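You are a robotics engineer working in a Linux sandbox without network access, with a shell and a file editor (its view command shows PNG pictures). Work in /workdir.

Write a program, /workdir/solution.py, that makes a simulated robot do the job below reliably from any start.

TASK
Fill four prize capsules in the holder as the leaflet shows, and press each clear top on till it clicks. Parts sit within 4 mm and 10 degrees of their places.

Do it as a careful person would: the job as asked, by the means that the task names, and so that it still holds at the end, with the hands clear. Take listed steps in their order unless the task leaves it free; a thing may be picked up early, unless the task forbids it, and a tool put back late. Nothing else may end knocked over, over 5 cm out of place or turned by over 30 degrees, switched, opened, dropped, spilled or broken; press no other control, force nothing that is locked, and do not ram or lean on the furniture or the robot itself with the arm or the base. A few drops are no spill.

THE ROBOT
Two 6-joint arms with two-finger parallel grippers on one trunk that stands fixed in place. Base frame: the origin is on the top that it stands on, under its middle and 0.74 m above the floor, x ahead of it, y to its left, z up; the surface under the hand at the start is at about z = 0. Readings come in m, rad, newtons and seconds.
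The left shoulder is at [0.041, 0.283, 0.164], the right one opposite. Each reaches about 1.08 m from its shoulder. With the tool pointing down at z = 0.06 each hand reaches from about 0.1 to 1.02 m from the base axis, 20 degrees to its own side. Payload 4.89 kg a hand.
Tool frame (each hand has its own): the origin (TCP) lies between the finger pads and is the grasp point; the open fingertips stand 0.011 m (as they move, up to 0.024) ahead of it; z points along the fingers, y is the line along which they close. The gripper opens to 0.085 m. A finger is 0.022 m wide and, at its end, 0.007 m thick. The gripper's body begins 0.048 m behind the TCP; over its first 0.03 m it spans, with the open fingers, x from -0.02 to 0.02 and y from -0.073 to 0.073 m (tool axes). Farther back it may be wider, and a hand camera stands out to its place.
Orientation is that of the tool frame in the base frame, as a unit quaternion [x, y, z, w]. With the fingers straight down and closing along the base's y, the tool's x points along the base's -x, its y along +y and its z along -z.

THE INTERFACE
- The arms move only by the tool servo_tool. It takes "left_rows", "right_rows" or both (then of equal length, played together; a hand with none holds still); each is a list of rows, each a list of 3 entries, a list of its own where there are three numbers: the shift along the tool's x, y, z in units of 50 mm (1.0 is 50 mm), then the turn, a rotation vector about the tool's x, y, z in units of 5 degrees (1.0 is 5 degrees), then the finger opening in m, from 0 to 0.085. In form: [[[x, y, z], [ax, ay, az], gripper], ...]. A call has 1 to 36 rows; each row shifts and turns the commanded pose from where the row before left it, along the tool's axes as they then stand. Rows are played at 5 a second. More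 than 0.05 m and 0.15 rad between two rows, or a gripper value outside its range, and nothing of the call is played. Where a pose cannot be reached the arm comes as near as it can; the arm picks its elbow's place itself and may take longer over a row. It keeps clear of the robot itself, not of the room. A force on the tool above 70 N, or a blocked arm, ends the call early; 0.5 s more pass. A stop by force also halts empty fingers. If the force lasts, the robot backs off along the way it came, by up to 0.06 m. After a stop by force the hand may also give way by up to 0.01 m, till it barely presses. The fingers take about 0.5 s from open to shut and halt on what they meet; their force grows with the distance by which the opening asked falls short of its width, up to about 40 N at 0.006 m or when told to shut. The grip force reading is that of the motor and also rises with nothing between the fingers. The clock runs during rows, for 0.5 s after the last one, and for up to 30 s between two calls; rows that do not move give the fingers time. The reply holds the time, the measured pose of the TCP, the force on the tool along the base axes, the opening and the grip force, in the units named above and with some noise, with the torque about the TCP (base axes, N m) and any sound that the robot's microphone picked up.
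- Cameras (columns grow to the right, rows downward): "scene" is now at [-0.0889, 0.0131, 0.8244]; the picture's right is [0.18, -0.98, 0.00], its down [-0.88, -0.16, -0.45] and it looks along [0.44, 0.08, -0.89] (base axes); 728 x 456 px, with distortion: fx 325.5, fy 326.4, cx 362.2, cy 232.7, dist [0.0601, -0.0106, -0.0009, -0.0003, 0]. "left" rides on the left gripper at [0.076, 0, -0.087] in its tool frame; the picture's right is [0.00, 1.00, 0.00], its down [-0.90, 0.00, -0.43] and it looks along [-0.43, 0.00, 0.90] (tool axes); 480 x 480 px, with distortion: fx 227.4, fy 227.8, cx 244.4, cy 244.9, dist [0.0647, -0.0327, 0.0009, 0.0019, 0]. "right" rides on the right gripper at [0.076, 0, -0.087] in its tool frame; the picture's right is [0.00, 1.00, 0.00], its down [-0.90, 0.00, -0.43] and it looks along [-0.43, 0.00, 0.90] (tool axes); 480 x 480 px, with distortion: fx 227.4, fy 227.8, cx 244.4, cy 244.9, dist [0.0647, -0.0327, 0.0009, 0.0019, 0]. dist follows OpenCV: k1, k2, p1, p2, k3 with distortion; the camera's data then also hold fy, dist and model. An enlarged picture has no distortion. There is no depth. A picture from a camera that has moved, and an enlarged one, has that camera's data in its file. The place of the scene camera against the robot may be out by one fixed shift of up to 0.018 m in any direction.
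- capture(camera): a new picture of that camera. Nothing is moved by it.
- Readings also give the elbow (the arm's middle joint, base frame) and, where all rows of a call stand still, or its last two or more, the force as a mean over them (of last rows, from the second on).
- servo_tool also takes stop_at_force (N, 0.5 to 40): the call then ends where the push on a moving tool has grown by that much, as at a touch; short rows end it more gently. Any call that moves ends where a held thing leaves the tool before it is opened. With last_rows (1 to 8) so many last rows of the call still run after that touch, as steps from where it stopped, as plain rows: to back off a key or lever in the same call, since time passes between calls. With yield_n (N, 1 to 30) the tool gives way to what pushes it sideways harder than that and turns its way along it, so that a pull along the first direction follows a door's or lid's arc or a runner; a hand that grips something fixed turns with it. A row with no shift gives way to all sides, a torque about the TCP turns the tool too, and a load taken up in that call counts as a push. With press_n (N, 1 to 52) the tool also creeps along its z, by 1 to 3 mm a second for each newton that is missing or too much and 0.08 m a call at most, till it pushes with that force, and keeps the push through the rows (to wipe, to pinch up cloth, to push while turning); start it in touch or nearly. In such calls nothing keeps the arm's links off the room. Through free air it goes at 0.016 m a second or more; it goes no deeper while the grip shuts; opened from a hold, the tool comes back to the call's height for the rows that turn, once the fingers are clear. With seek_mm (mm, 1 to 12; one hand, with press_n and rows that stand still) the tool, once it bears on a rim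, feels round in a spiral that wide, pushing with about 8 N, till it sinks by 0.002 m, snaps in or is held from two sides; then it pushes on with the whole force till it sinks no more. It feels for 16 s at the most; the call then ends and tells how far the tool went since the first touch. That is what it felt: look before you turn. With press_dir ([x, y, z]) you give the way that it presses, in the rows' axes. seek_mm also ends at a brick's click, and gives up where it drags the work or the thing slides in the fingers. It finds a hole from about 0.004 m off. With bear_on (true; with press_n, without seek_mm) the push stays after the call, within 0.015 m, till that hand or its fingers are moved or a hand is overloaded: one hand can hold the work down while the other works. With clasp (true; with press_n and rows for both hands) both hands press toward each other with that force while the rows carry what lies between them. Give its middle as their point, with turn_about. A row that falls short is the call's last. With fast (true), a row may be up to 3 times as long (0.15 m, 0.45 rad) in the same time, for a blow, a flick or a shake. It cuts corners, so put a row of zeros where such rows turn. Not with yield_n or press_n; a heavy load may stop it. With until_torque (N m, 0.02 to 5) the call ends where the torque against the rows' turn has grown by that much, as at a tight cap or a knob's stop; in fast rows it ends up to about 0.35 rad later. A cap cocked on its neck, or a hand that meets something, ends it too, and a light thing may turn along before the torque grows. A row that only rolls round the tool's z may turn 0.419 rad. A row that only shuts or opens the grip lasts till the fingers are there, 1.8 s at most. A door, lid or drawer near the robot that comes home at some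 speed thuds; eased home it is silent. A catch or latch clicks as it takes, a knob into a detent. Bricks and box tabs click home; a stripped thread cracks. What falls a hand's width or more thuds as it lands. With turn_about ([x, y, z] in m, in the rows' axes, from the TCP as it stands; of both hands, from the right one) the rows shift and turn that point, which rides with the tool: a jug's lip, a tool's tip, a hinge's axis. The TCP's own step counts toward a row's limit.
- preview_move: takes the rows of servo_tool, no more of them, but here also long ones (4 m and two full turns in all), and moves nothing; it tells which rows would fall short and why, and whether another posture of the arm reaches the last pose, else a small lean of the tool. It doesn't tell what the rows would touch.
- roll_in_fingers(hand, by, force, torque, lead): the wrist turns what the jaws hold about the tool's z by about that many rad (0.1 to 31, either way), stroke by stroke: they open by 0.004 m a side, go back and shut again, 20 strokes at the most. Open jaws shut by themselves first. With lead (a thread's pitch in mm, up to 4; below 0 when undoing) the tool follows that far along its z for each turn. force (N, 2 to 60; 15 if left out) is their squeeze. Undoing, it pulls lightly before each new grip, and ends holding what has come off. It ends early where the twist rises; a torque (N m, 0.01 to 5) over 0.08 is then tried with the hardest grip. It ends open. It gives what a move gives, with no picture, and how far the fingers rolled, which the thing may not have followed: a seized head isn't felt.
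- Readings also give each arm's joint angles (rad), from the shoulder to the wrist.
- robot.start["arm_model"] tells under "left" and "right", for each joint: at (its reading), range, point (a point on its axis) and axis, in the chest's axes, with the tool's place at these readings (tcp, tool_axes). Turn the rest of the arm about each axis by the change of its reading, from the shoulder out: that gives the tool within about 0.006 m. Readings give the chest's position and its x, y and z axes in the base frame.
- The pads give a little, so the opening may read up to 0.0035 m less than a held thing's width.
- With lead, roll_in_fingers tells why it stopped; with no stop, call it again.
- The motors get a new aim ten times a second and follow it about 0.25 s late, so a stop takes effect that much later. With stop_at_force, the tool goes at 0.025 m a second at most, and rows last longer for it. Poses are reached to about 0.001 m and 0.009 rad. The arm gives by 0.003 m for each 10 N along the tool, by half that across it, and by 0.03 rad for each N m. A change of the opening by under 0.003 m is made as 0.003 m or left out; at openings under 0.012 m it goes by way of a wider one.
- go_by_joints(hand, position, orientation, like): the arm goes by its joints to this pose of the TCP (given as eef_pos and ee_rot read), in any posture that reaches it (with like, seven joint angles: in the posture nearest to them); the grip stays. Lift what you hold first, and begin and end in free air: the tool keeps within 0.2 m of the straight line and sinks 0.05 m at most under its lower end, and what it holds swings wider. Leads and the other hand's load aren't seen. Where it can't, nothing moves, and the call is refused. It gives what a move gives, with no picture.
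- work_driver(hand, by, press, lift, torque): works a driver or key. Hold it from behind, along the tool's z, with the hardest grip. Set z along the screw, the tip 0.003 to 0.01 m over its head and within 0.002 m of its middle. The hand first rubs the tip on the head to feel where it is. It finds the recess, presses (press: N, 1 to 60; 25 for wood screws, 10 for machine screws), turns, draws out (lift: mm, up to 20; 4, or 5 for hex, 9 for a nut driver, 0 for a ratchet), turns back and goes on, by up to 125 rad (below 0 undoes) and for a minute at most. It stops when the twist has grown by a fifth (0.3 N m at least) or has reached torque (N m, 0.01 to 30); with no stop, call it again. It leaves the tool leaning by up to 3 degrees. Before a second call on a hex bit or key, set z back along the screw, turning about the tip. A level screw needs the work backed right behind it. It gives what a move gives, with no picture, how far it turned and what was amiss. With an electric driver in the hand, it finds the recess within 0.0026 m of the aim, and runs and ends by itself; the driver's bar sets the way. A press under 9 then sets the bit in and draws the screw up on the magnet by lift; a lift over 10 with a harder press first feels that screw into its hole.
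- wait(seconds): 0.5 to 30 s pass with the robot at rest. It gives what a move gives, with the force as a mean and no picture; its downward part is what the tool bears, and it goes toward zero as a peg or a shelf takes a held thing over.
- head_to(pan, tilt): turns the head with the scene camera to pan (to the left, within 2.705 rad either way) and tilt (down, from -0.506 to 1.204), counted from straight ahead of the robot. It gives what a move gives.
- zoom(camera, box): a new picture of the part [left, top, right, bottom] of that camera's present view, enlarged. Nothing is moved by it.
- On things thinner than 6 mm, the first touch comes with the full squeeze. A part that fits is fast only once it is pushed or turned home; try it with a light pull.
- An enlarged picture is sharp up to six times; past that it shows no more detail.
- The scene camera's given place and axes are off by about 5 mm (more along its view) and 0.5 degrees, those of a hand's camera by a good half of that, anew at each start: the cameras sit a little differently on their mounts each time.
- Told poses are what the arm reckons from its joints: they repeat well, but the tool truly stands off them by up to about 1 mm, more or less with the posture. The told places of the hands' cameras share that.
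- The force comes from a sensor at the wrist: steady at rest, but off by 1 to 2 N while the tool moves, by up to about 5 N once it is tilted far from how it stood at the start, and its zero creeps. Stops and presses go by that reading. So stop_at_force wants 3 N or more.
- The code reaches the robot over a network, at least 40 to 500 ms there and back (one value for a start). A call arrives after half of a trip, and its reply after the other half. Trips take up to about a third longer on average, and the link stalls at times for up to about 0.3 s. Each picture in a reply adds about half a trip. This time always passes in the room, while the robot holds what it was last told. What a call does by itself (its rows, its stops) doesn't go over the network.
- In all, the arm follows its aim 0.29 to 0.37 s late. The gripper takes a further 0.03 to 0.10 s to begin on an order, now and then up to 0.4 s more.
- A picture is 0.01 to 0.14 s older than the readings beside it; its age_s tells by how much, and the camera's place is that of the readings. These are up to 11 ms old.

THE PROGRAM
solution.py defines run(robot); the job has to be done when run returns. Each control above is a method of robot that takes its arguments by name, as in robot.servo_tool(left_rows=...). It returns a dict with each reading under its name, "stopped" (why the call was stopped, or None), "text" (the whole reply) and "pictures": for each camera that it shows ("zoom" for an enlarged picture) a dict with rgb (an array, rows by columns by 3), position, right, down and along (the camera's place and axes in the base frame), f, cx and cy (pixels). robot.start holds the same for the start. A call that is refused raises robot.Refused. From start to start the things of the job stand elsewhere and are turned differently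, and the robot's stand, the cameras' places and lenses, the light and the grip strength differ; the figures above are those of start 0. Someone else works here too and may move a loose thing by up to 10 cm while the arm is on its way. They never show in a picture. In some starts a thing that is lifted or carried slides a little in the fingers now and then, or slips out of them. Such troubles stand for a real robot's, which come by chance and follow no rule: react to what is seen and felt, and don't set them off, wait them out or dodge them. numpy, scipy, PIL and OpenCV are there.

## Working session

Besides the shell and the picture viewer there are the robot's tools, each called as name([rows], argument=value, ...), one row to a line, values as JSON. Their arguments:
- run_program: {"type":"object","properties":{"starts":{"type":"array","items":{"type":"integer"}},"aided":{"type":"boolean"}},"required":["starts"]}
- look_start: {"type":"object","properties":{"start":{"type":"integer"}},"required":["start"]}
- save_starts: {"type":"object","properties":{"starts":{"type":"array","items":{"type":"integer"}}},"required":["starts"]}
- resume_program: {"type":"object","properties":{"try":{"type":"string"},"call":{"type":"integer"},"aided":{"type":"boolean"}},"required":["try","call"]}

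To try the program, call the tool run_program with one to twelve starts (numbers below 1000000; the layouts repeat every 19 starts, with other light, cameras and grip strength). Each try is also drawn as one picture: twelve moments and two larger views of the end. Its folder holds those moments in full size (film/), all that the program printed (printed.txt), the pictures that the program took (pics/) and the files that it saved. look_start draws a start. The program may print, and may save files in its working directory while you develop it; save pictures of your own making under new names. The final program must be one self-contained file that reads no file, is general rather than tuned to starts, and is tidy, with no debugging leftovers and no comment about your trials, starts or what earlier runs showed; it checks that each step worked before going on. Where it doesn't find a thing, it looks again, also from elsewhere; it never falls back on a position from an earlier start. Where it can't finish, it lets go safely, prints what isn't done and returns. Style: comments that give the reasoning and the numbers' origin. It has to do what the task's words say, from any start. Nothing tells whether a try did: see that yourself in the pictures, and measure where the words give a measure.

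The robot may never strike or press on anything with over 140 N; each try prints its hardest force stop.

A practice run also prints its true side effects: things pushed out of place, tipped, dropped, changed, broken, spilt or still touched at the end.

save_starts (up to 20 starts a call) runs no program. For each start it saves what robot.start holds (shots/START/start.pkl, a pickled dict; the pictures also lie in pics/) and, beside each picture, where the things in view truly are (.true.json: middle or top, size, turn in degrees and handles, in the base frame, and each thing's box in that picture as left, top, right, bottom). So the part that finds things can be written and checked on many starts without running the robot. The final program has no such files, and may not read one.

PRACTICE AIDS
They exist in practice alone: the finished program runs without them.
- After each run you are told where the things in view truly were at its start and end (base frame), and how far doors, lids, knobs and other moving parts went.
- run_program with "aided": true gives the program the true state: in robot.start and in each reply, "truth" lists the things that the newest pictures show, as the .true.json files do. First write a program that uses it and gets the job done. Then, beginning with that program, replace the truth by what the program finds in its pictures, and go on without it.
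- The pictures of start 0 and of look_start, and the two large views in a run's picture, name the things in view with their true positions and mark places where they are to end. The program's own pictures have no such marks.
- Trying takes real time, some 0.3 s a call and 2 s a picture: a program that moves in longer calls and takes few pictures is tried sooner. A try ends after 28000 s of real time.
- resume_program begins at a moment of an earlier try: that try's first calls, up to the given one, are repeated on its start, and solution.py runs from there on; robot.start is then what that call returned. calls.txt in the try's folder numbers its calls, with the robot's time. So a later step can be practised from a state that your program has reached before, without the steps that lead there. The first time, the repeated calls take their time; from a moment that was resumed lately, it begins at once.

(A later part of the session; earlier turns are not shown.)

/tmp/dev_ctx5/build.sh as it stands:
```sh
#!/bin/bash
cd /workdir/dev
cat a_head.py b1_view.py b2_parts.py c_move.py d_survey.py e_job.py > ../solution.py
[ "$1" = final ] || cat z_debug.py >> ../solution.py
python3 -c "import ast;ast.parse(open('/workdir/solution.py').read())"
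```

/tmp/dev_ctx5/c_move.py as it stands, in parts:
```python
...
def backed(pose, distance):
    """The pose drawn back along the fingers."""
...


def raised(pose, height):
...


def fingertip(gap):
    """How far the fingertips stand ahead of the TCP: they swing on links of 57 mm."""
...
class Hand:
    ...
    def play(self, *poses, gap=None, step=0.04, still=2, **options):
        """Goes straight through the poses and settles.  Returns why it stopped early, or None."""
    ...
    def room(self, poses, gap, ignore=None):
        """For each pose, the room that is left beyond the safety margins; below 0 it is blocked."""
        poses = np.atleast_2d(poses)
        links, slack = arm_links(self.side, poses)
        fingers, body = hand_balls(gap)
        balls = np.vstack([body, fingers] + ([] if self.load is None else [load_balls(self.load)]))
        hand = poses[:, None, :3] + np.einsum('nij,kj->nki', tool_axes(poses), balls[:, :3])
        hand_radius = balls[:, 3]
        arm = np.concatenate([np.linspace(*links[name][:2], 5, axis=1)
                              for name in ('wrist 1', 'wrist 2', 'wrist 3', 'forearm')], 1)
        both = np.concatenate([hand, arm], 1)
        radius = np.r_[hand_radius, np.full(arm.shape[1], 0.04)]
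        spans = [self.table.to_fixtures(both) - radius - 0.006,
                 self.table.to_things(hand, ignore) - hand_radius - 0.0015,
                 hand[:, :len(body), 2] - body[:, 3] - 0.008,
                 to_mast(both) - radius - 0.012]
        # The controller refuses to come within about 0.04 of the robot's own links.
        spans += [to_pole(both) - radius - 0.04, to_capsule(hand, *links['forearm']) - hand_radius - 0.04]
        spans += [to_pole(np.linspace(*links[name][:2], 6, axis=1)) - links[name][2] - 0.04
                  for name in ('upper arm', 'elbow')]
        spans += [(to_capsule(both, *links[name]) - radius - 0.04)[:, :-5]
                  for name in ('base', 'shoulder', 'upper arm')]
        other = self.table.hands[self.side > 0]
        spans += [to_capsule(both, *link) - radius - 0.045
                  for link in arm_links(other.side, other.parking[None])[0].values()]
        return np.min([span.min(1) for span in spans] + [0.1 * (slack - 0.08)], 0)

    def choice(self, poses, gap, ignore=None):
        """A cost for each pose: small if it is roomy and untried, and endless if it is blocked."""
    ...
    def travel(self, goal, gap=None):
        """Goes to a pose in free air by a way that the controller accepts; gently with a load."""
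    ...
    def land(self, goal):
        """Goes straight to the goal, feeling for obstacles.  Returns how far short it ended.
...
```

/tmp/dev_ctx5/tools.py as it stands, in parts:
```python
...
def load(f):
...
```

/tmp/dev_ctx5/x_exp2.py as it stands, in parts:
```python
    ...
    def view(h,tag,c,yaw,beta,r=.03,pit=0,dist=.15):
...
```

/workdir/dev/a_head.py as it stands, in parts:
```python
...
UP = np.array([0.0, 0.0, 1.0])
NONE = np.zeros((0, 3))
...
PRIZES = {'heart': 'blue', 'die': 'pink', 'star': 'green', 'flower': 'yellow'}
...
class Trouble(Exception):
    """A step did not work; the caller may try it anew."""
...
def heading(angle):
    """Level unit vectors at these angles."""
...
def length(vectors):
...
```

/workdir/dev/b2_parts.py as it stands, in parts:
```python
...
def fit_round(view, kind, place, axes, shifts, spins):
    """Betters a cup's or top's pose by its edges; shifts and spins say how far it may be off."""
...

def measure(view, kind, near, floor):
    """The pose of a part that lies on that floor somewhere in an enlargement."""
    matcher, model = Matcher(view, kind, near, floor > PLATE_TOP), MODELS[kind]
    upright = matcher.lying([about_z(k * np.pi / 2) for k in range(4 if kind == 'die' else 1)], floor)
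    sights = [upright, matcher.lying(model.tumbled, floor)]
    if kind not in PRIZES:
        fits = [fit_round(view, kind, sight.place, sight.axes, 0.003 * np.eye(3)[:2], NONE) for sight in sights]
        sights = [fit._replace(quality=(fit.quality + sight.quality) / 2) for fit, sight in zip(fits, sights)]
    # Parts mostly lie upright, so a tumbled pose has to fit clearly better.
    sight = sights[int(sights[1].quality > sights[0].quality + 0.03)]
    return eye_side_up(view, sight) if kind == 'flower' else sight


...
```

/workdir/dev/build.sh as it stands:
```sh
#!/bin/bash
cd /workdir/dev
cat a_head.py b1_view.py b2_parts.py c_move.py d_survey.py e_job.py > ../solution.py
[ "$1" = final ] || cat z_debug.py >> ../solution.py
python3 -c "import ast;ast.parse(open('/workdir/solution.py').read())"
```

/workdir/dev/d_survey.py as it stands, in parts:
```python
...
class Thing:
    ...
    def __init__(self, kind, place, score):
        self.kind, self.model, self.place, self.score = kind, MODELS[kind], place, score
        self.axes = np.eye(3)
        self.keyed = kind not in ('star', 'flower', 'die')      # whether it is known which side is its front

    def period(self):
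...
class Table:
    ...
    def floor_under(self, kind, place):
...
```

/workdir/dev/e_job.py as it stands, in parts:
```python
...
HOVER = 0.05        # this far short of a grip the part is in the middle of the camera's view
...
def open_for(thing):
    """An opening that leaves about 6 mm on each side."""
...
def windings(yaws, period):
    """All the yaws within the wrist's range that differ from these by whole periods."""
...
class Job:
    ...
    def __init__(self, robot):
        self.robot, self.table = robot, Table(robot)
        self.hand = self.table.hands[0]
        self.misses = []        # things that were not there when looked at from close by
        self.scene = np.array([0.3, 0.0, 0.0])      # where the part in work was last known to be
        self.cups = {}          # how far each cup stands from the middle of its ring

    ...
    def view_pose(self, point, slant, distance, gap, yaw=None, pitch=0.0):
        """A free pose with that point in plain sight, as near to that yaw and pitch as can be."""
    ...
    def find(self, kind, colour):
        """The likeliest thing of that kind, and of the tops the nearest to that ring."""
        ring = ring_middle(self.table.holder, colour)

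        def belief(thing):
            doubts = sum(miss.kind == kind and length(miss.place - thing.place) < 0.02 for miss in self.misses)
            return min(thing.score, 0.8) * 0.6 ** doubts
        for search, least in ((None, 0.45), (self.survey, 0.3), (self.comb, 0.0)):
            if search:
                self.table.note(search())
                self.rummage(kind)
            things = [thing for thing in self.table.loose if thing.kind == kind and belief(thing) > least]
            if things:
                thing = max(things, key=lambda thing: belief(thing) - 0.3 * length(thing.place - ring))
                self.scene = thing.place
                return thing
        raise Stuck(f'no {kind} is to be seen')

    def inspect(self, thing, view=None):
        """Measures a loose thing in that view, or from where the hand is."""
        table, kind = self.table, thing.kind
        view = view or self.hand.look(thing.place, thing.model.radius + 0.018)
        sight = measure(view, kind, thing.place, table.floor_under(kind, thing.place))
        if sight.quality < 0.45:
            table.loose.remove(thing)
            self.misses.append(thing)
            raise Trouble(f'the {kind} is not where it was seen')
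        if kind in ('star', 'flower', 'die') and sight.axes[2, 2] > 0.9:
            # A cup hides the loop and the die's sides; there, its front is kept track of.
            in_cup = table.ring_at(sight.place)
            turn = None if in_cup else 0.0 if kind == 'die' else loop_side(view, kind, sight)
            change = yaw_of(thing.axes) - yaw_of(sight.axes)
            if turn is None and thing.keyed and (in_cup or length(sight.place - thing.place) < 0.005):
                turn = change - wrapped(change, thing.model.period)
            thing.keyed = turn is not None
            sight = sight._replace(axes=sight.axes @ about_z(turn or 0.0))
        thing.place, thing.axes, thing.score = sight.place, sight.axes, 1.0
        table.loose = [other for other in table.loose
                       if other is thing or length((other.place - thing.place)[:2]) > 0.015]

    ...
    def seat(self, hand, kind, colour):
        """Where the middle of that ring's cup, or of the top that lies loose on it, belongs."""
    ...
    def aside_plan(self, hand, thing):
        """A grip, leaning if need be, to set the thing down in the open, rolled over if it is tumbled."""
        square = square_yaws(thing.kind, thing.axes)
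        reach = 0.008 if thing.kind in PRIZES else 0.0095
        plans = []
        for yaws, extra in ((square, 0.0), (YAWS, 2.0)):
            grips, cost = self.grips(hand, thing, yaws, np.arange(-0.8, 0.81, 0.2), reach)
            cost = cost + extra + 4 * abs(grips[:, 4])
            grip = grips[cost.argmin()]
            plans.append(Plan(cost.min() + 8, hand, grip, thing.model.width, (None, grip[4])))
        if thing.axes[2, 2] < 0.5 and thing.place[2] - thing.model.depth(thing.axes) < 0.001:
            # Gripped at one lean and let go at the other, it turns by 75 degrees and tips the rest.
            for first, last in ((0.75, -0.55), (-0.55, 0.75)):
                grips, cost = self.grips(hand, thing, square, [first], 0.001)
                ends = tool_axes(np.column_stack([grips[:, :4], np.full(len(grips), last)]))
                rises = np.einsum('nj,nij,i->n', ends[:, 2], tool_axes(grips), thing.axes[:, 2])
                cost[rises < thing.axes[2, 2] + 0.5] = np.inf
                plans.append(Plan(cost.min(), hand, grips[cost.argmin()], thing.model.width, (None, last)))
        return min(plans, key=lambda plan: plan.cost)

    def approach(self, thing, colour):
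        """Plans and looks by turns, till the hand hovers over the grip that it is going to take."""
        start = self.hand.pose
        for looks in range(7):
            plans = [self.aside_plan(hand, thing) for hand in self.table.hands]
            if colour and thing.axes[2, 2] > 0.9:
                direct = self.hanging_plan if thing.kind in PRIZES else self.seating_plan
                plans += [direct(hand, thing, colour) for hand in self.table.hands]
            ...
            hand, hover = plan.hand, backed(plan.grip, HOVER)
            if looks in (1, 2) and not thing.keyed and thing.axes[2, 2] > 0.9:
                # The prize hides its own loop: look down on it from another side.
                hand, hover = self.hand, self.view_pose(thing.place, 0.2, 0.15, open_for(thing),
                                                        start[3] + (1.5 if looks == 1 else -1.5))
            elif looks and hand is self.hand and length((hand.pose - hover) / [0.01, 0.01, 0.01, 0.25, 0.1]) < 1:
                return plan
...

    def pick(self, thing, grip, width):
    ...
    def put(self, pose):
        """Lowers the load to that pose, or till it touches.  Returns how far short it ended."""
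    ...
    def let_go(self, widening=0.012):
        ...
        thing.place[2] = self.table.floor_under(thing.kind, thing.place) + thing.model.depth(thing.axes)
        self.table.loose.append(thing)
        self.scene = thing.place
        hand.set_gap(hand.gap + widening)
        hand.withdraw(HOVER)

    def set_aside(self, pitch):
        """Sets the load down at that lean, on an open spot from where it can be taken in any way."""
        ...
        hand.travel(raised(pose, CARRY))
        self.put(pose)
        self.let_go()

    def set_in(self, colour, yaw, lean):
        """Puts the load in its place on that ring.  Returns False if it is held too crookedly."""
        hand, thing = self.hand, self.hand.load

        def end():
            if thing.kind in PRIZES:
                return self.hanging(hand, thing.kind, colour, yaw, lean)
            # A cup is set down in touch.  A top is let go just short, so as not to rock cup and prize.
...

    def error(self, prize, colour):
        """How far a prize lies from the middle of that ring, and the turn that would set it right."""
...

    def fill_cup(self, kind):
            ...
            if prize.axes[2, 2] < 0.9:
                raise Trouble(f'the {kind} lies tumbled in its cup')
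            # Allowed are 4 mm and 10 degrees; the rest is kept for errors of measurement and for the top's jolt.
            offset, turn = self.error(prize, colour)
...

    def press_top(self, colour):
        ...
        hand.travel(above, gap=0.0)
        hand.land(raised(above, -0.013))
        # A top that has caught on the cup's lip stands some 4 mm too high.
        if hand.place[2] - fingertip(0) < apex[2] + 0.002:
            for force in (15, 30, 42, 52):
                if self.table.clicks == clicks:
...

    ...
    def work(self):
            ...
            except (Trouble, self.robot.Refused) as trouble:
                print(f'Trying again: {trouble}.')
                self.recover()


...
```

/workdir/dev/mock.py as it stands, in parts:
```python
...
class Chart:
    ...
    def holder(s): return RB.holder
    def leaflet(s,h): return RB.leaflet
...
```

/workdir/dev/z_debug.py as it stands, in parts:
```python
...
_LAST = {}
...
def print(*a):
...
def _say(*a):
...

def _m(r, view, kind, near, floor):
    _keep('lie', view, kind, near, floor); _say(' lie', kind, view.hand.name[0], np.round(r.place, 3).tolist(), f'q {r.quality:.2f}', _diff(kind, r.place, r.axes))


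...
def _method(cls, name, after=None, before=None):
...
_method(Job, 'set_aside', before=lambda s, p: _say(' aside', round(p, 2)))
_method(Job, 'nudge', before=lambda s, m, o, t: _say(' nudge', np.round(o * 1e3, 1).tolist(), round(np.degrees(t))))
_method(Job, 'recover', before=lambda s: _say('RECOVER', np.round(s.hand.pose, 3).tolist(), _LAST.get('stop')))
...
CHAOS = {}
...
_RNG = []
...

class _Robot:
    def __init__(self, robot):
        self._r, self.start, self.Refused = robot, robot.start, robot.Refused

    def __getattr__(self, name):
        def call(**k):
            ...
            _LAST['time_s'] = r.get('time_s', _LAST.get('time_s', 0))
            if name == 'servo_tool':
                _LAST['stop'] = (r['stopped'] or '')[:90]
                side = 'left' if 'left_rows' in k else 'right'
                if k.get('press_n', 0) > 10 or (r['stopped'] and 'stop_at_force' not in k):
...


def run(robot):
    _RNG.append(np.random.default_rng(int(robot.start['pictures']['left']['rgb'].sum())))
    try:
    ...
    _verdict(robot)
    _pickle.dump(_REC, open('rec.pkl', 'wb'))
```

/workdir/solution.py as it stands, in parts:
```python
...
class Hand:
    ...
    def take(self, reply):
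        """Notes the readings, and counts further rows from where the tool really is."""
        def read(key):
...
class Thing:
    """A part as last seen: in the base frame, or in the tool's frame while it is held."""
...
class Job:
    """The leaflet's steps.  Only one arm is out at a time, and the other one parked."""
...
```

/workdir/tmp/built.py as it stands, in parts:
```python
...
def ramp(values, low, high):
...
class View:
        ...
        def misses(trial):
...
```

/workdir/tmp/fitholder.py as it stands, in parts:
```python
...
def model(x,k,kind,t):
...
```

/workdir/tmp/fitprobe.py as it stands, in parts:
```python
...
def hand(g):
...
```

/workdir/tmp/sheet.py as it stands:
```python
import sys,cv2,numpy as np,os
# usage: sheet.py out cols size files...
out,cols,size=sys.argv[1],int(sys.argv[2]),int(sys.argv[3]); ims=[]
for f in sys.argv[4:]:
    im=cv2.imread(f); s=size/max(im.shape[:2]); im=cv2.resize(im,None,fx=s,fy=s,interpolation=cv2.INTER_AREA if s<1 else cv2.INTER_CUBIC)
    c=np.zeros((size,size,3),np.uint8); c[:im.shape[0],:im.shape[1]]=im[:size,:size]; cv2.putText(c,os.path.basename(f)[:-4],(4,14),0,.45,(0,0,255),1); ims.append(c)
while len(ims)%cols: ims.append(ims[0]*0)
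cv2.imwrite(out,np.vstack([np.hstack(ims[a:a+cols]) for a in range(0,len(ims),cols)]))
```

```bash
cd /workdir; python3 dev/rec.py tmp/a.png 6 300 031_start0:439,445,455,458,464,473,479,482,490,502,568,571,583,593,608,394,430,528
```

```text
(no output)
```

View /workdir/tmp/a.png

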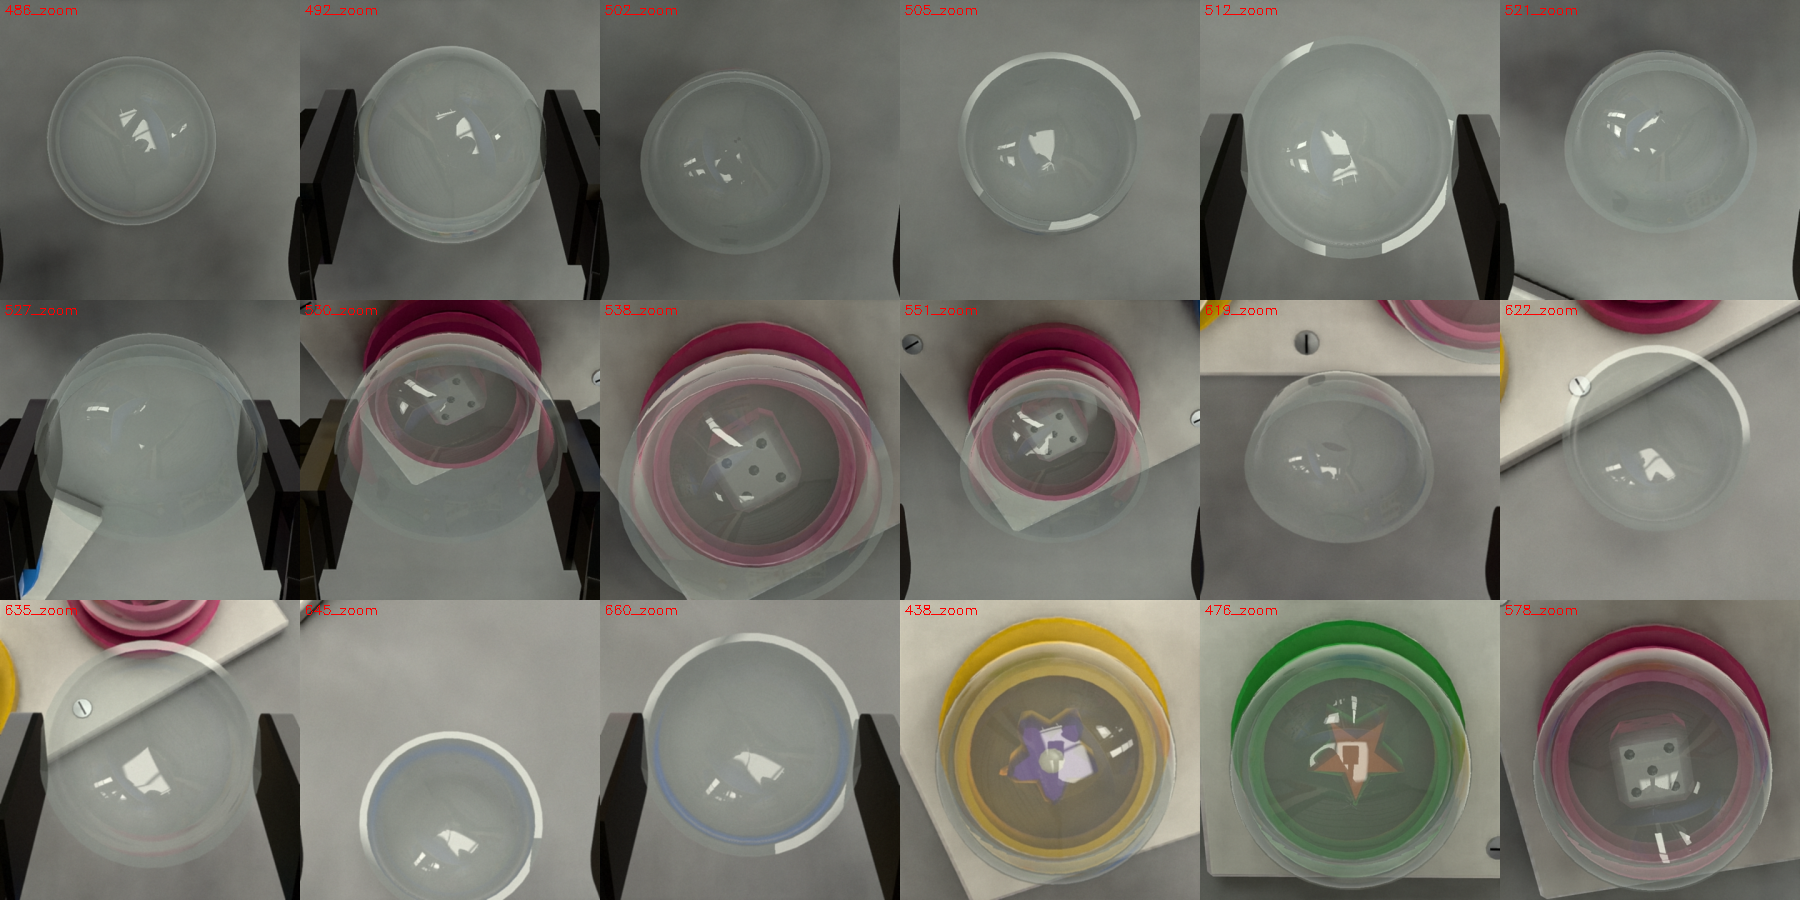

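```bash
cd /workdir; cp -r dev /tmp/dev_ctx6; python3 - <<'E'
import re
p='dev/z_debug.py'; s=open(p).read()
s=s.replace('''class _Robot:
    def __init__(self, robot):
        self._r, self.start, self.Refused = robot, robot.start, robot.Refused
''','''_STATES = {}
RESUME = []


def _snapshot(job):
    t = job.table
    flat = lambda thing: (thing.kind, thing.place.tolist(), thing.score, thing.axes.tolist(), thing.keyed)
    if job.hand.load is None and _LAST.get('servo'):
        _STATES[_LAST['servo']] = dict(
            loose=[flat(a) for a in t.loose], placed={k: flat(a) for k, a in t.placed.items()}, built=dict(t.built),
            cups={k: v.tolist() for k, v in job.cups.items()}, holder=t.holder.tolist(), leaflet=t.leaflet.tolist(),
            active=job.hand.name, n=_LAST['servo'],
            hands={h.name: dict(opening=h.opening, **{k: getattr(h, k).tolist() for k in ('holder', 'mount', 'grey', 'pose', 'aim')}) for h in t.hands},
            lens={h.name: {k: np.array(v).tolist() for k, v in job.robot.start['pictures'][h.name].items() if k != 'rgb'} for h in t.hands})


def _restore(job):
    s, t = RESUME[0], job.table

    def thing(kind, place, score, axes, keyed):
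        a = Thing(kind, np.array(place), score); a.axes, a.keyed = np.array(axes), keyed
        return a
    t.loose, t.placed = [thing(*a) for a in s['loose']], {k: thing(*a) for k, a in s['placed'].items()}
    t.built, job.cups = s['built'], {k: np.array(v) for k, v in s['cups'].items()}
    t.holder, t.leaflet = np.array(s['holder']), np.array(s['leaflet'])
    for h in t.hands:
        for k, v in s['hands'][h.name].items():
            setattr(h, k, v if k == 'opening' else np.array(v))
        h.take(job.robot.start)
        if h.name == s['active']:
            job.hand = h
    job.robot.start = dict(job.robot.start, pictures={k: dict(v, rgb=np.zeros((480, 480, 3), np.uint8)) for k, v in s['lens'].items()})
    _LAST['n'] = s['n']


_method(Job, 'undone', before=_snapshot)
_prepare = Job.prepare
Job.prepare = lambda job: _restore(job) if RESUME else _prepare(job)


class _Robot:
    def __init__(self, robot):
        self._r, self.start, self.Refused = robot, robot.start, robot.Refused
''')
s=s.replace("""            if name == 'servo_tool':
                _LAST['stop']""","""            if name == 'servo_tool':
                _LAST['servo'] = _LAST['n']
                _LAST['stop']""")
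s=s.replace("""    _RNG.append(np.random.default_rng(int(robot.start['pictures']['left']['rgb'].sum())))""","""    _RNG.append(np.random.default_rng(CHAOS.get('seed', 0) + int(1e5 * abs(robot.start['left_eef_pos'][0]))))""")
s=s.replace("""    _pickle.dump(_REC, open('rec.pkl', 'wb'))""","""    _pickle.dump(_REC, open('rec.pkl', 'wb'))
    _pickle.dump(_STATES, open('states.pkl', 'wb'))""")
open(p,'w').write(s)
open('dev/resume.py','w').write('''"""resume.py RUN [CALL]: lists the saved states, or appends one to solution.py"""
import sys,pickle
S=pickle.load(open(f'/workdir/runs/{sys.argv[1]}/states.pkl','rb'))
if len(sys.argv)<3:
    print(' '.join(f"{n}:{len(s['placed'])}" for n,s in S.items()))
else:
    open('/workdir/solution.py','a').write('\\nRESUME.append('+repr(S[int(sys.argv[2])]).replace('np.float64','').replace('np.True_','True').replace('np.False_','False').replace('np.float32','')+')\\n')
''')
E
cat dev/mock.py; cat dev/off.py; head -5 runs/030_start14/calls.txt; ls runs/030_start14 runs/030_start14/pics | head -20
```

```text
import sys; sys.path.insert(0,'/workdir/dev')
from off import *
from scipy.spatial.transform import Rotation as Ro
S=build('a_head.py','b1_view.py','b2_parts.py','c_move.py','d_survey.py','e_job.py')
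L=pickle.load(open('/workdir/tmp/layouts.pkl','rb')); H=pickle.load(open('/workdir/tmp/holders.pkl','rb'))
class Robot:
    class Refused(Exception): pass
    def __init__(s,k):
        s.start=pickle.load(open(f'/workdir/shots/{k}/start.pkl','rb')); s.r=dict(s.start); s.n=0; s.t=0; s.log=[]
        s.holder=H[k]; s.parts=[]; cols=list(S.RINGS); s.held=None
        for a in L[k]:
            n=a['name']; y=np.radians(a['yaw']+90)
            if n=='leaflet': s.leaflet=np.r_[np.array(a['centre'][:2])-.0965*S.heading(y)[:2],y]
            elif 'capsule' in n or 'prize' in n:
                kind=cols.pop() if 'cup' in n else 'top' if 'top' in n else 'die' if 'dice' in n else n.split()[0]
                s.parts.append([kind,np.r_[a['centre'][:2],S.MODELS[kind].depth(np.eye(3))],S.about_z(y)])
    def preview_move(s,**k):
        assert len(list(k.values())[0])<=36; return {'text':''}
    def servo_tool(s,left_rows=None,right_rows=None,**k):
        n='left' if left_rows else 'right'; p=np.array(s.r[n+'_eef_pos']); R=Ro.from_quat(s.r[n+'_ee_rot']).as_matrix(); j=list(s.r[n+'_joint angles']); s.n+=1
        for sh,tu,g in left_rows or right_rows:
            assert np.linalg.norm(sh)<=1 and np.radians(5*np.linalg.norm(tu))<=.15 and 0<=g<=.085
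            p=p+R@np.array(sh)*.05; R2=R@Ro.from_rotvec(np.radians(5)*np.array(tu)).as_matrix(); s.t+=.2
            j[6]+=(1 if n=='left' else -1)*S.wrapped(np.arctan2(-R2[0,1],R2[1,1])-np.arctan2(-R[0,1],R[1,1])); R=R2
        s.t+=.8; gap=g; sq=0
        if s.held is None and 0.005<g<.0485 and g<s.r[n+'_finger_gap']:
            for a in s.parts:
                if np.linalg.norm(a[1]-p-R[:,2]*.02)<.022 and g<S.MODELS[a[0]].width: s.held=(a,(a[1]-p)@R,R.T@a[2],g+.004)
        if s.held:
            a,lp,lr,w=s.held; a[1]=p+R@lp; a[2]=R@lr
            if g<w: gap=w; sq=17
            else:
                s.held=None; i=abs(a[2][2]).argmax(); a[2]=Ro.align_vectors([S.UP],[a[2][:,i]*np.sign(a[2][2,i])])[0].as_matrix()@a[2]
                a[1][2]=JOB.table.floor_under(a[0],a[1])+S.MODELS[a[0]].depth(a[2])
        s.r.update({n+'_eef_pos':p,n+'_ee_rot':Ro.from_matrix(R).as_quat(),n+'_finger_gap':gap,n+'_grip_force':sq,n+'_joint angles':j,'stopped':None,'text':'heard: snap' if k.get('press_n',0)>20 else ''})
        return dict(s.r)
    def capture(s,camera): return dict(s.r,text='',pictures={camera:s.start['pictures'][camera]})
    def zoom(s,camera,box): return dict(s.r,text='',pictures={'zoom':s.start['pictures'][camera]})
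class Chart:
    def __init__(s,*a): pass
    def holder(s): return RB.holder
    def leaflet(s,h): return RB.leaflet
S.Chart=Chart
def note(s,views): s.loose=[S.Thing(a[0],a[1].copy(),1.) for a in RB.parts if s.ring_at(a[1]) not in s.built]
S.Table.note=note
S.fit_holder=lambda v,h:(h,np.zeros(6),1.)
def near(kind,p): return min((a for a in RB.parts if a[0]==kind),key=lambda a:np.linalg.norm(a[1]-p))
S.measure=lambda v,k,n,f:S.Sight(near(k,n)[1].copy(),near(k,n)[2].copy(),1.)
S.measure_held=lambda v,k,p,a,t:S.measure(v,k,p,0)
S.loop_side=lambda *a:0.
S.Job.cup_stands=lambda s,v,c:s.cups.update({c:np.zeros(2)}) or True
S.veiled=lambda *a:True
i0=S.Job.__init__
def init(s,r):
    global JOB; JOB=s; i0(s,r)
S.Job.__init__=init
p0=S.Job.pick
def pick(s,t,g,w): RB.log.append(f'{t.kind}:{s.hand.name[0]}'+(f'{g[4]:+.2f}' if abs(g[4])>.01 else '')); p0(s,t,g,w)
S.Job.pick=pick
si=S.Job.set_in
def set_in(s,c,y,l):
    t=s.hand.load; r=si(s,c,y,l)
    if t.kind in S.PRIZES:
        RB.log.append(f'[{np.degrees(y):.0f} {"+-"[int(l<0)]} miss{np.degrees(S.wrapped(S.yaw_of(t.axes)-RB.holder[2])):.0f}]')
        a=near(t.kind,t.place); a[1][:2]=S.ring_middle(RB.holder,c)[:2]; a[2]=S.about_z(RB.holder[2]); t.axes=a[2].copy()
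    return r
S.Job.set_in=set_in
def go(k,tweak=None):
    global RB; RB=Robot(k); t0=time.time()
    if tweak: tweak(RB)
    S.run(RB); print(k,RB.n,round(RB.t),round(time.time()-t0),' '.join(RB.log),flush=True)
if __name__=='__main__':
    for k in map(int,sys.argv[1:]): go(k)
import sys,os,glob,json,pickle,time,importlib.util,numpy as np,cv2
sys.path.insert(0,'/workdir/dev')
from tools import load,grid
np.set_printoptions(suppress=True,linewidth=200,precision=4)
def build(*names):
    src=''.join(open('/workdir/dev/'+n).read() for n in names); open('/workdir/tmp/built.py','w').write(src)
    spec=importlib.util.spec_from_file_location('built','/workdir/tmp/built.py'); S=importlib.util.module_from_spec(spec); spec.loader.exec_module(S); return S
class FakeHand:
    def __init__(s,side): s.side=side; s.pose=None; s.mount=np.zeros(6); s.grey=np.full(3,180.)
def survey(S,run):
    V=[]
    for side,n in ((1,'left'),(-1,'right')):
        h=FakeHand(side); vs=[S.View(load(f),h) for f in sorted(glob.glob(f'{run}/pics/*_{n}.png'))[1:5]]
        h.grey=np.median(np.concatenate([v.rgb[:270].reshape(-1,3) for v in vs]),0); V+=vs
    return V
1 4.1 s servo_tool
2 8.2 s servo_tool
3 8.2 s preview_move
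4 10.5 s servo_tool
5 10.6 s capture
runs/030_start14:
calls.txt
film
film.png
pics
printed.txt
solution.py

runs/030_start14/pics:
490_scene.json
490_scene.png
```

```bash
cd /workdir; cat runs/030_start14/printed.txt | head -5; python3 - <<'E'
def edit(p, *pairs):
    s=open(p).read()
    for a,b in pairs:
        assert s.count(a)==1,(p,a,s.count(a))
        s=s.replace(a,b)
    open(p,'w').write(s)

edit('dev/b2_parts.py',
('''def measure(view, kind, near, floor):
    """The pose of a part that lies on that floor somewhere in an enlargement."""
''','''def measure(view, kind, near, floor, looks=None):
    """The pose of a part that lies on that floor somewhere in an enlargement.

    It is guessed both upright and tumbled; looks collects these guesses from view to view.
    """
'''),
('''    if kind not in PRIZES:
        fits = [fit_round(view, kind, sight.place, sight.axes, 0.003 * np.eye(3)[:2], NONE) for sight in sights]
        sights = [fit._replace(quality=(fit.quality + sight.quality) / 2) for fit, sight in zip(fits, sights)]
    # Parts mostly lie upright, so a tumbled pose has to fit clearly better.
    sight = sights[int(sights[1].quality > sights[0].quality + 0.03)]
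''','''    doubts = [0.0, 0.03]        # parts mostly lie upright, so a tumbled pose has to fit clearly better
    if kind not in PRIZES:
        fits = [fit_round(view, kind, sight.place, sight.axes, 0.003 * np.eye(3)[:2], NONE) for sight in sights]
        sights = [fit._replace(quality=(fit.quality + sight.quality) / 2) for fit, sight in zip(fits, sights)]
        if looks is not None:
            # A bowl and a dome look much alike, but the wrong guess lies elsewhere from each side.
            looks.append([sight.place for sight in sights])
            doubts += 0.4 * ramp(length(np.array(looks) - looks[-1]).max(0), 0.002, 0.008)
    sight = sights[int(sights[1].quality - doubts[1] > sights[0].quality - doubts[0])]
'''))

edit('dev/c_move.py',
('''                 hand[:, :len(body), 2] - body[:, 3] - 0.008,
''','''                 hand[:, :len(body), 2] - body[:, 3] - 0.008,
                 arm[..., 2] - 0.04 - 0.065,        # over all that can stand on the holder
'''))

edit('dev/d_survey.py',
('''        self.keyed = kind not in ('star', 'flower', 'die')      # whether it is known which side is its front
''','''        self.keyed = kind == 'heart'    # whether it is known which side is its front, or of a round part its top
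        self.looks = []
'''))

edit('dev/e_job.py',
('''        sight = measure(view, kind, thing.place, table.floor_under(kind, thing.place))
        if sight.quality < 0.45:
            table.loose.remove(thing)
            self.misses.append(thing)
            raise Trouble(f'the {kind} is not where it was seen')
        if kind in ('star', 'flower', 'die') and sight.axes[2, 2] > 0.9:
''','''        sight = measure(view, kind, thing.place, table.floor_under(kind, thing.place), thing.looks)
        if sight.quality < 0.45 or length((sight.place - thing.place)[:2]) > 0.05:
            table.loose.remove(thing)
            raise Trouble(f'the {kind} is not where it was seen')
        if kind not in PRIZES:
            thing.keyed = sight.axes[2, 2] > 0.9 and sight.quality > 0.85 or len(thing.looks) > 2
        elif kind == 'heart':
            # Its faces are alike, so it is taken to have rolled as little as may be.
            if np.trace(thing.axes.T @ sight.axes) < np.trace(thing.axes.T @ sight.axes * [1, -1, -1]):
                sight = sight._replace(axes=sight.axes * [1, -1, -1]) if sight.axes[2, 2] < 0.5 else sight
        elif sight.axes[2, 2] > 0.9:
'''),
('''                self.scene = thing.place
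                return thing
''','''                self.scene, self.sought = thing.place, Thing(kind, thing.place, 0.0)
                return thing
'''),
('''        self.misses = []        # things that were not there when looked at from close by
''','''        self.sought = None      # the part in work, as it was found
        self.misses = []        # such finds that came to nothing
'''),
('''            # Gripped at one lean and let go at the other, it turns by 75 degrees and tips the rest.
            for first, last in ((0.75, -0.55), (-0.55, 0.75)):
''','''            # Gripped at one lean and let go at the other, a prize turns by 75 degrees and tips the rest.
            # A round part needs all that the camera's height over the table allows.
            for first, last in itertools.permutations((0.75, -0.55) if thing.kind in PRIZES else (1.05, -0.75)):
'''),
('''            if looks in (1, 2) and not thing.keyed and thing.axes[2, 2] > 0.9:
                # The prize hides its own loop: look down on it from another side.
                hand, hover = self.hand, self.view_pose(thing.place, 0.2, 0.15, open_for(thing),
                                                        start[3] + (1.5 if looks == 1 else -1.5))
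''','''            if looks in (1, 2) and not thing.keyed and (thing.axes[2, 2] > 0.9 or thing.kind not in PRIZES):
                # A prize hides its own loop, or a round part may be overturned: look from another side.
                hand, hover = self.hand, self.view_pose(thing.place, 0.2 if thing.kind in PRIZES else 0.45, 0.15,
                                                        open_for(thing), start[3] + (1.5 if looks == 1 else -1.5))
'''),
('''        self.table.loose.append(thing)
        self.scene = thing.place
        hand.set_gap''','''        self.table.loose.append(thing)
        self.scene, thing.looks = thing.place, []
        hand.set_gap'''),
('''        self.put(pose)
        self.let_go()

    def set_in''','''        self.put(pose)
        crown = hand.axes @ thing.axes[:, 2]
        if thing.kind not in PRIZES and abs(crown[2]) < 0.5:
            # It stands on its rim and could fall either way.  Rolled on by 16 mm, it swings 40 degrees between the pads.
            hand.play(hand.pose - np.r_[0.016 * crown[:2], 0, 0, 0], step=0.002,
                      press_n=8, press_dir=(-hand.axes[2]).tolist())
            thing.axes = hand.axes.T
        self.let_go()

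    def set_in'''),
('''    def error(self, prize, colour):''','''    def tip_cup(self, prize, colour):
        """Lifts a cup and tips it, so that the tumbled prize in it falls the right way up."""
        hand, table = self.hand, self.table
        cup = Thing(colour, self.seat(hand, colour, colour) + np.r_[self.cups[colour], 0.0], 1.0)
        table.loose = [cup if thing is prize else thing for thing in table.loose]
        del table.placed[colour, colour], table.built[colour]
        face = prize.axes[:, 2 if abs(prize.axes[2, 2]) < 0.7 else 0]
        yaws = windings([np.arctan2(face[1], face[0])], np.pi)
        grips, cost = self.grips(hand, cup, yaws, [0.0], 0.0095)
        tips = raised(grips, 0.09) - 1.2 * np.sign(heading(yaws) @ face)[:, None] * np.eye(5)[4]
        best = (cost + hand.choice(tips, cup.model.width)).argmin()
        hand.travel(backed(grips[best], HOVER), gap=open_for(cup))
        self.pick(cup, grips[best], cup.model.width)
        hand.travel(raised(grips[best], 0.09))
        hand.travel(tips[best])
        hand.travel(tips[best] * [1, 1, 1, 1, -0.25])       # the prize slides back off the wall
        if not self.set_in(colour, yaws[best], 0.0):
            self.set_aside(0.0)
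        prize.axes = Rotation.align_vectors([UP], [face])[0].as_matrix() @ prize.axes
        table.loose.append(prize)

    def error(self, prize, colour):'''),
('''                raise Trouble(f'the {kind} lies tumbled in its cup')
''','''                self.tip_cup(prize, colour)
                return
'''),
('''        hand.land(raised(above, -0.013))
        # A top that has caught on the cup's lip stands some 4 mm too high.
        if hand.place[2] - fingertip(0) < apex[2] + 0.002:
''','''        hand.land(raised(above, -0.017))
        # A top that has caught on the cup's lip stands some 4 mm too high, and one upside down is not felt at all.
        if -0.004 < hand.place[2] - fingertip(0) - apex[2] < 0.002:
'''),
('''                print(f'Trying again: {trouble}.')
''','''                print(f'Trying again: {trouble}.')
                self.misses.append(self.sought)
'''))
s=open('dev/z_debug.py').read()
s=s.replace("def _m(r, view, kind, near, floor):","def _m(r, view, kind, near, floor, looks=None):")
s=s.replace("_method(Job, 'nudge',","_method(Job, 'tip_cup', before=lambda s, p, c: _say('TIP', p.kind, np.round(p.axes[:, 2], 2).tolist()))\n_method(Job, 'nudge',")
open('dev/z_debug.py','w').write(s)
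s=open('dev/mock.py').read().replace("S.measure=lambda v,k,n,f:","S.measure=lambda v,k,n,f,l=None:")
open('dev/mock.py','w').write(s)
E
grep -n "keyed" dev/*.py | cut -c1-170; python3 dev/mock.py 0 4 2>&1 | tail -8
```

```text
capsule cup [0.248, -0.042, 0.022] -21.0 0
heart prize [0.248, -0.043, 0.02] -91.0 0
capsule top [0.25, -0.041, 0.056] 22.0 0
dev/d_survey.py:122:        self.keyed = kind == 'heart'    # whether it is known which side is its front, or of a round part its top
dev/d_survey.py:127:        return 2 * np.pi if self.keyed else self.model.period
dev/e_job.py:241:            thing.keyed = sight.axes[2, 2] > 0.9 and sight.quality > 0.85 or len(thing.looks) > 2
dev/e_job.py:251:            if turn is None and thing.keyed and (in_cup or length(sight.place - thing.place) < 0.005):
dev/e_job.py:253:            thing.keyed = turn is not None
dev/e_job.py:342:            if looks in (1, 2) and not thing.keyed and (thing.axes[2, 2] > 0.9 or thing.kind not in PRIZES):
dev/z_debug.py:184:    flat = lambda thing: (thing.kind, thing.place.tolist(), thing.score, thing.axes.tolist(), thing.keyed)
dev/z_debug.py:197:    def thing(kind, place, score, axes, keyed):
dev/z_debug.py:198:        a = Thing(kind, np.array(place), score); a.axes, a.keyed = np.array(axes), keyed
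Stopped: 20 attempts have not got a top clicked on the yellow cup.  Not done: a top clicked on the yellow cup; a top clicked on the green cup; a top clicked on the pink cup; a top clicked on the blue cup.
0 483 956 29 green:l yellow:l blue:l pink:l heart:r [133 - miss-0] die:l [-180 - miss0] star:r [108 - miss0] flower:l+0.40 flower:l [72 + miss0] top:l top:l top:l top:l top:l top:l top:l top:l top:l top:l top:l top:l top:l top:l top:l top:l top:l top:l top:l top:l
Stopped: 20 attempts have not got a top clicked on the yellow cup.  Not done: a top clicked on the yellow cup; a top clicked on the green cup; a top clicked on the pink cup; a top clicked on the blue cup.
4 490 945 31 green:l-0.20 green:l yellow:l blue:l+0.20 blue:l pink:l heart:r [-47 + miss0] die:r [90 - miss0] star:r [-108 - miss0] flower:l [-108 - miss0] top:l top:l top:l top:l top:l top:l top:l top:l top:l top:l top:l top:l top:l top:l top:l top:l top:l top:l top:l top:l
```

```bash
cd /workdir; cat > dev/ed.py <<'E'
def edit(p, *pairs):
    p='/workdir/dev/'+p
    s=open(p).read()
    for a,b in pairs:
        assert s.count(a)==1,(p,a,s.count(a))
        s=s.replace(a,b)
    open(p,'w').write(s)
E
cd dev; python3 - <<'E'
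from ed import edit
edit('e_job.py',
('''        self.sought = None      # the part in work, as it was found
        self.misses = []        # such finds that came to nothing
        self.scene = np.array([0.3, 0.0, 0.0])      # where the part in work was last known to be
''','''        self.sought, self.scene = None, np.zeros(3)     # the part in work, and where it was last known to be
        self.misses = []        # such pairs that led to trouble
'''),
("self.scene, self.sought = thing.place, Thing(kind, thing.place, 0.0)","self.sought, self.scene = kind, thing.place"),
("self.misses.append(self.sought)","self.misses.append((self.sought, self.scene))"),
("doubts = sum(miss.kind == kind and length(miss.place - thing.place) < 0.02 for miss in self.misses)",
 "doubts = sum(sought == kind and length(place - thing.place) < 0.02 for sought, place in self.misses)"))
edit('mock.py',("        s.t+=.8; gap=g; sq=0\n","""        s.t+=.8; gap=g; sq=0
        if g==0 and any(a[0]=='top' and np.linalg.norm(a[1][:2]-p[:2])<.01 for a in s.parts): p[2]=max(p[2],.058+S.fingertip(0))
"""))
E
python3 mock.py 0 4 2>&1 | tail -8
cat > x_tumble.py <<'E'

# ---- experiment: prizes are let go too high, and the tops are left out
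_hang = Job.hanging
Job.hanging = lambda s, h, k, c, y, l: raised(_hang(s, h, k, c, y, l), 0.014)
_und = Job.undone
Job.undone = lambda s: [a for a in _und(s) if 'top' not in a[2]]
E
./build.sh; cat x_tumble.py >> ../solution.py
```

```text
All four capsules are filled and closed.
0 237 562 17 green:l yellow:l blue:l pink:l heart:r [133 - miss-0] die:l [-180 - miss0] star:r [108 - miss0] flower:l+0.40 flower:l [72 + miss0] top:l top:r top:r+0.40 top:r top:r
All four capsules are filled and closed.
4 232 526 17 green:l-0.20 green:l yellow:l blue:l+0.20 blue:l pink:l heart:r [-47 + miss0] die:r [90 - miss0] star:r [-108 - miss0] flower:l [-108 - miss0] top:l top:l top:r top:r
```

run_program(starts=[0,13], aided=true)

```text
start 0: the program ran to its end; ended at 909 s after 707 calls; force stops 0; side effects: none; picture: runs/032_start0/film.png
truly, at the start (base frame, m): capsule cup middle [0.014, 0.16, 0.014], turned 38.0 degrees; dice prize middle [0.258, 0.254, 0.009], turned 103.0 degrees; capsule cup middle [0.251, 0.148, 0.014], turned -159.0 degrees; heart prize middle [0.346, -0.197, 0.008], turned 144.0 degrees; capsule cup middle [0.326, 0.294, 0.014], turned -175.0 degrees; flower prize middle [0.159, 0.264, 0.008], turned 149.0 degrees; capsule cup middle [0.368, 0.214, 0.014], turned -165.0 degrees; star prize middle [0.296, -0.173, 0.008], turned 168.0 degrees; capsule top middle [0.363, 0.094, 0.014], turned 176.0 degrees; capsule top middle [0.149, -0.266, 0.014], turned -32.0 degrees; capsule top middle [0.216, -0.165, 0.014], turned 127.0 degrees; capsule top middle [0.285, -0.274, 0.014], turned 176.0 degrees; leaflet middle [0.525, 0.01, 0.133], turned -91.0 degrees; twine reel middle [0.57, -0.48, 0.03], turned -100.0 degrees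; twine reel middle [0.57, 0.48, 0.03], turned 180.0 degrees
truly, at the end (base frame, m): capsule cup middle [0.198, 0.042, 0.022], turned 38.0 degrees; dice prize middle [0.258, 0.254, 0.009], turned 103.0 degrees; capsule cup middle [0.198, -0.042, 0.022], turned -162.0 degrees; heart prize middle [0.202, -0.039, 0.019], turned -42.0 degrees; capsule cup middle [0.282, 0.042, 0.022], turned -174.0 degrees; flower prize middle [0.159, 0.264, 0.008], turned 149.0 degrees; capsule cup middle [0.282, -0.042, 0.022], turned -165.0 degrees; star prize middle [0.296, -0.173, 0.008], turned 168.0 degrees; capsule top middle [0.363, 0.094, 0.014], turned 176.0 degrees; capsule top middle [0.149, -0.266, 0.014], turned -32.0 degrees; capsule top middle [0.216, -0.165, 0.014], turned 127.0 degrees; capsule top middle [0.285, -0.274, 0.014], turned 176.0 degrees; case cover middle [0.342, 0.688, 0.058], turned -90.0 degrees; twine reel middle [0.56, 0.59, 0.03], turned -140.0 degrees; twine reel middle [0.57, -0.48, 0.03], turned -100.0 degrees; twine reel middle [0.57, 0.48, 0.03], turned 180.0 degrees

start 13: the program ran to its end; ended at 461 s after 301 calls; force stops 0; side effects: none; picture: runs/032_start13/film.png
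truly, at the start (base frame, m): capsule cup middle [0.422, 0.245, 0.014], turned 154.0 degrees; dice prize middle [0.348, 0.39, 0.009], turned 9.0 degrees; capsule cup middle [0.218, 0.439, 0.014], turned 86.0 degrees; heart prize middle [0.463, -0.206, 0.008], turned 16.0 degrees; capsule cup middle [0.418, 0.14, 0.014], turned -82.0 degrees; flower prize middle [0.44, 0.44, 0.008], turned -9.0 degrees; capsule cup middle [0.133, 0.28, 0.014], turned 84.0 degrees; star prize middle [0.178, 0.179, 0.008], turned -74.0 degrees; capsule top middle [0.144, -0.071, 0.014], turned -132.0 degrees; capsule top middle [0.218, -0.23, 0.014], turned 60.0 degrees; capsule top middle [0.405, -0.021, 0.014], turned 8.0 degrees; capsule top middle [0.113, 0.064, 0.014], turned -81.0 degrees; leaflet middle [0.583, 0.094, 0.133], turned -90.0 degrees; twine reel middle [0.62, -0.38, 0.03], turned -100.0 degrees; twine reel middle [0.62, 0.58, 0.03], turned 180.0 degrees
truly, at the end (base frame, m): capsule cup middle [0.249, 0.142, 0.022], turned 156.0 degrees; dice prize middle [0.248, 0.142, 0.021], turned -90.0 degrees; capsule cup middle [0.248, 0.058, 0.022], turned 25.0 degrees; heart prize middle [0.248, 0.059, 0.02], turned -93.0 degrees; capsule cup middle [0.332, 0.142, 0.022], turned -82.0 degrees; flower prize middle [0.333, 0.141, 0.02], turned -163.0 degrees; capsule cup middle [0.333, 0.058, 0.022], turned 85.0 degrees; star prize middle [0.334, 0.058, 0.02], turned -89.0 degrees; capsule top middle [0.144, -0.071, 0.014], turned -132.0 degrees; capsule top middle [0.218, -0.23, 0.014], turned 60.0 degrees; capsule top middle [0.405, -0.021, 0.014], turned 8.0 degrees; capsule top middle [0.113, 0.064, 0.014], turned -81.0 degrees; case cover middle [0.392, 0.788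, 0.058], turned -90.0 degrees; drip board middle [0.251, 0.81, 0.003], turned -90.0 degrees; twine reel middle [0.62, 0.58, 0.03], turned 180.0 degrees; large flower middle [0.19, -0.89, 0.018], turned -39.0 degrees
```

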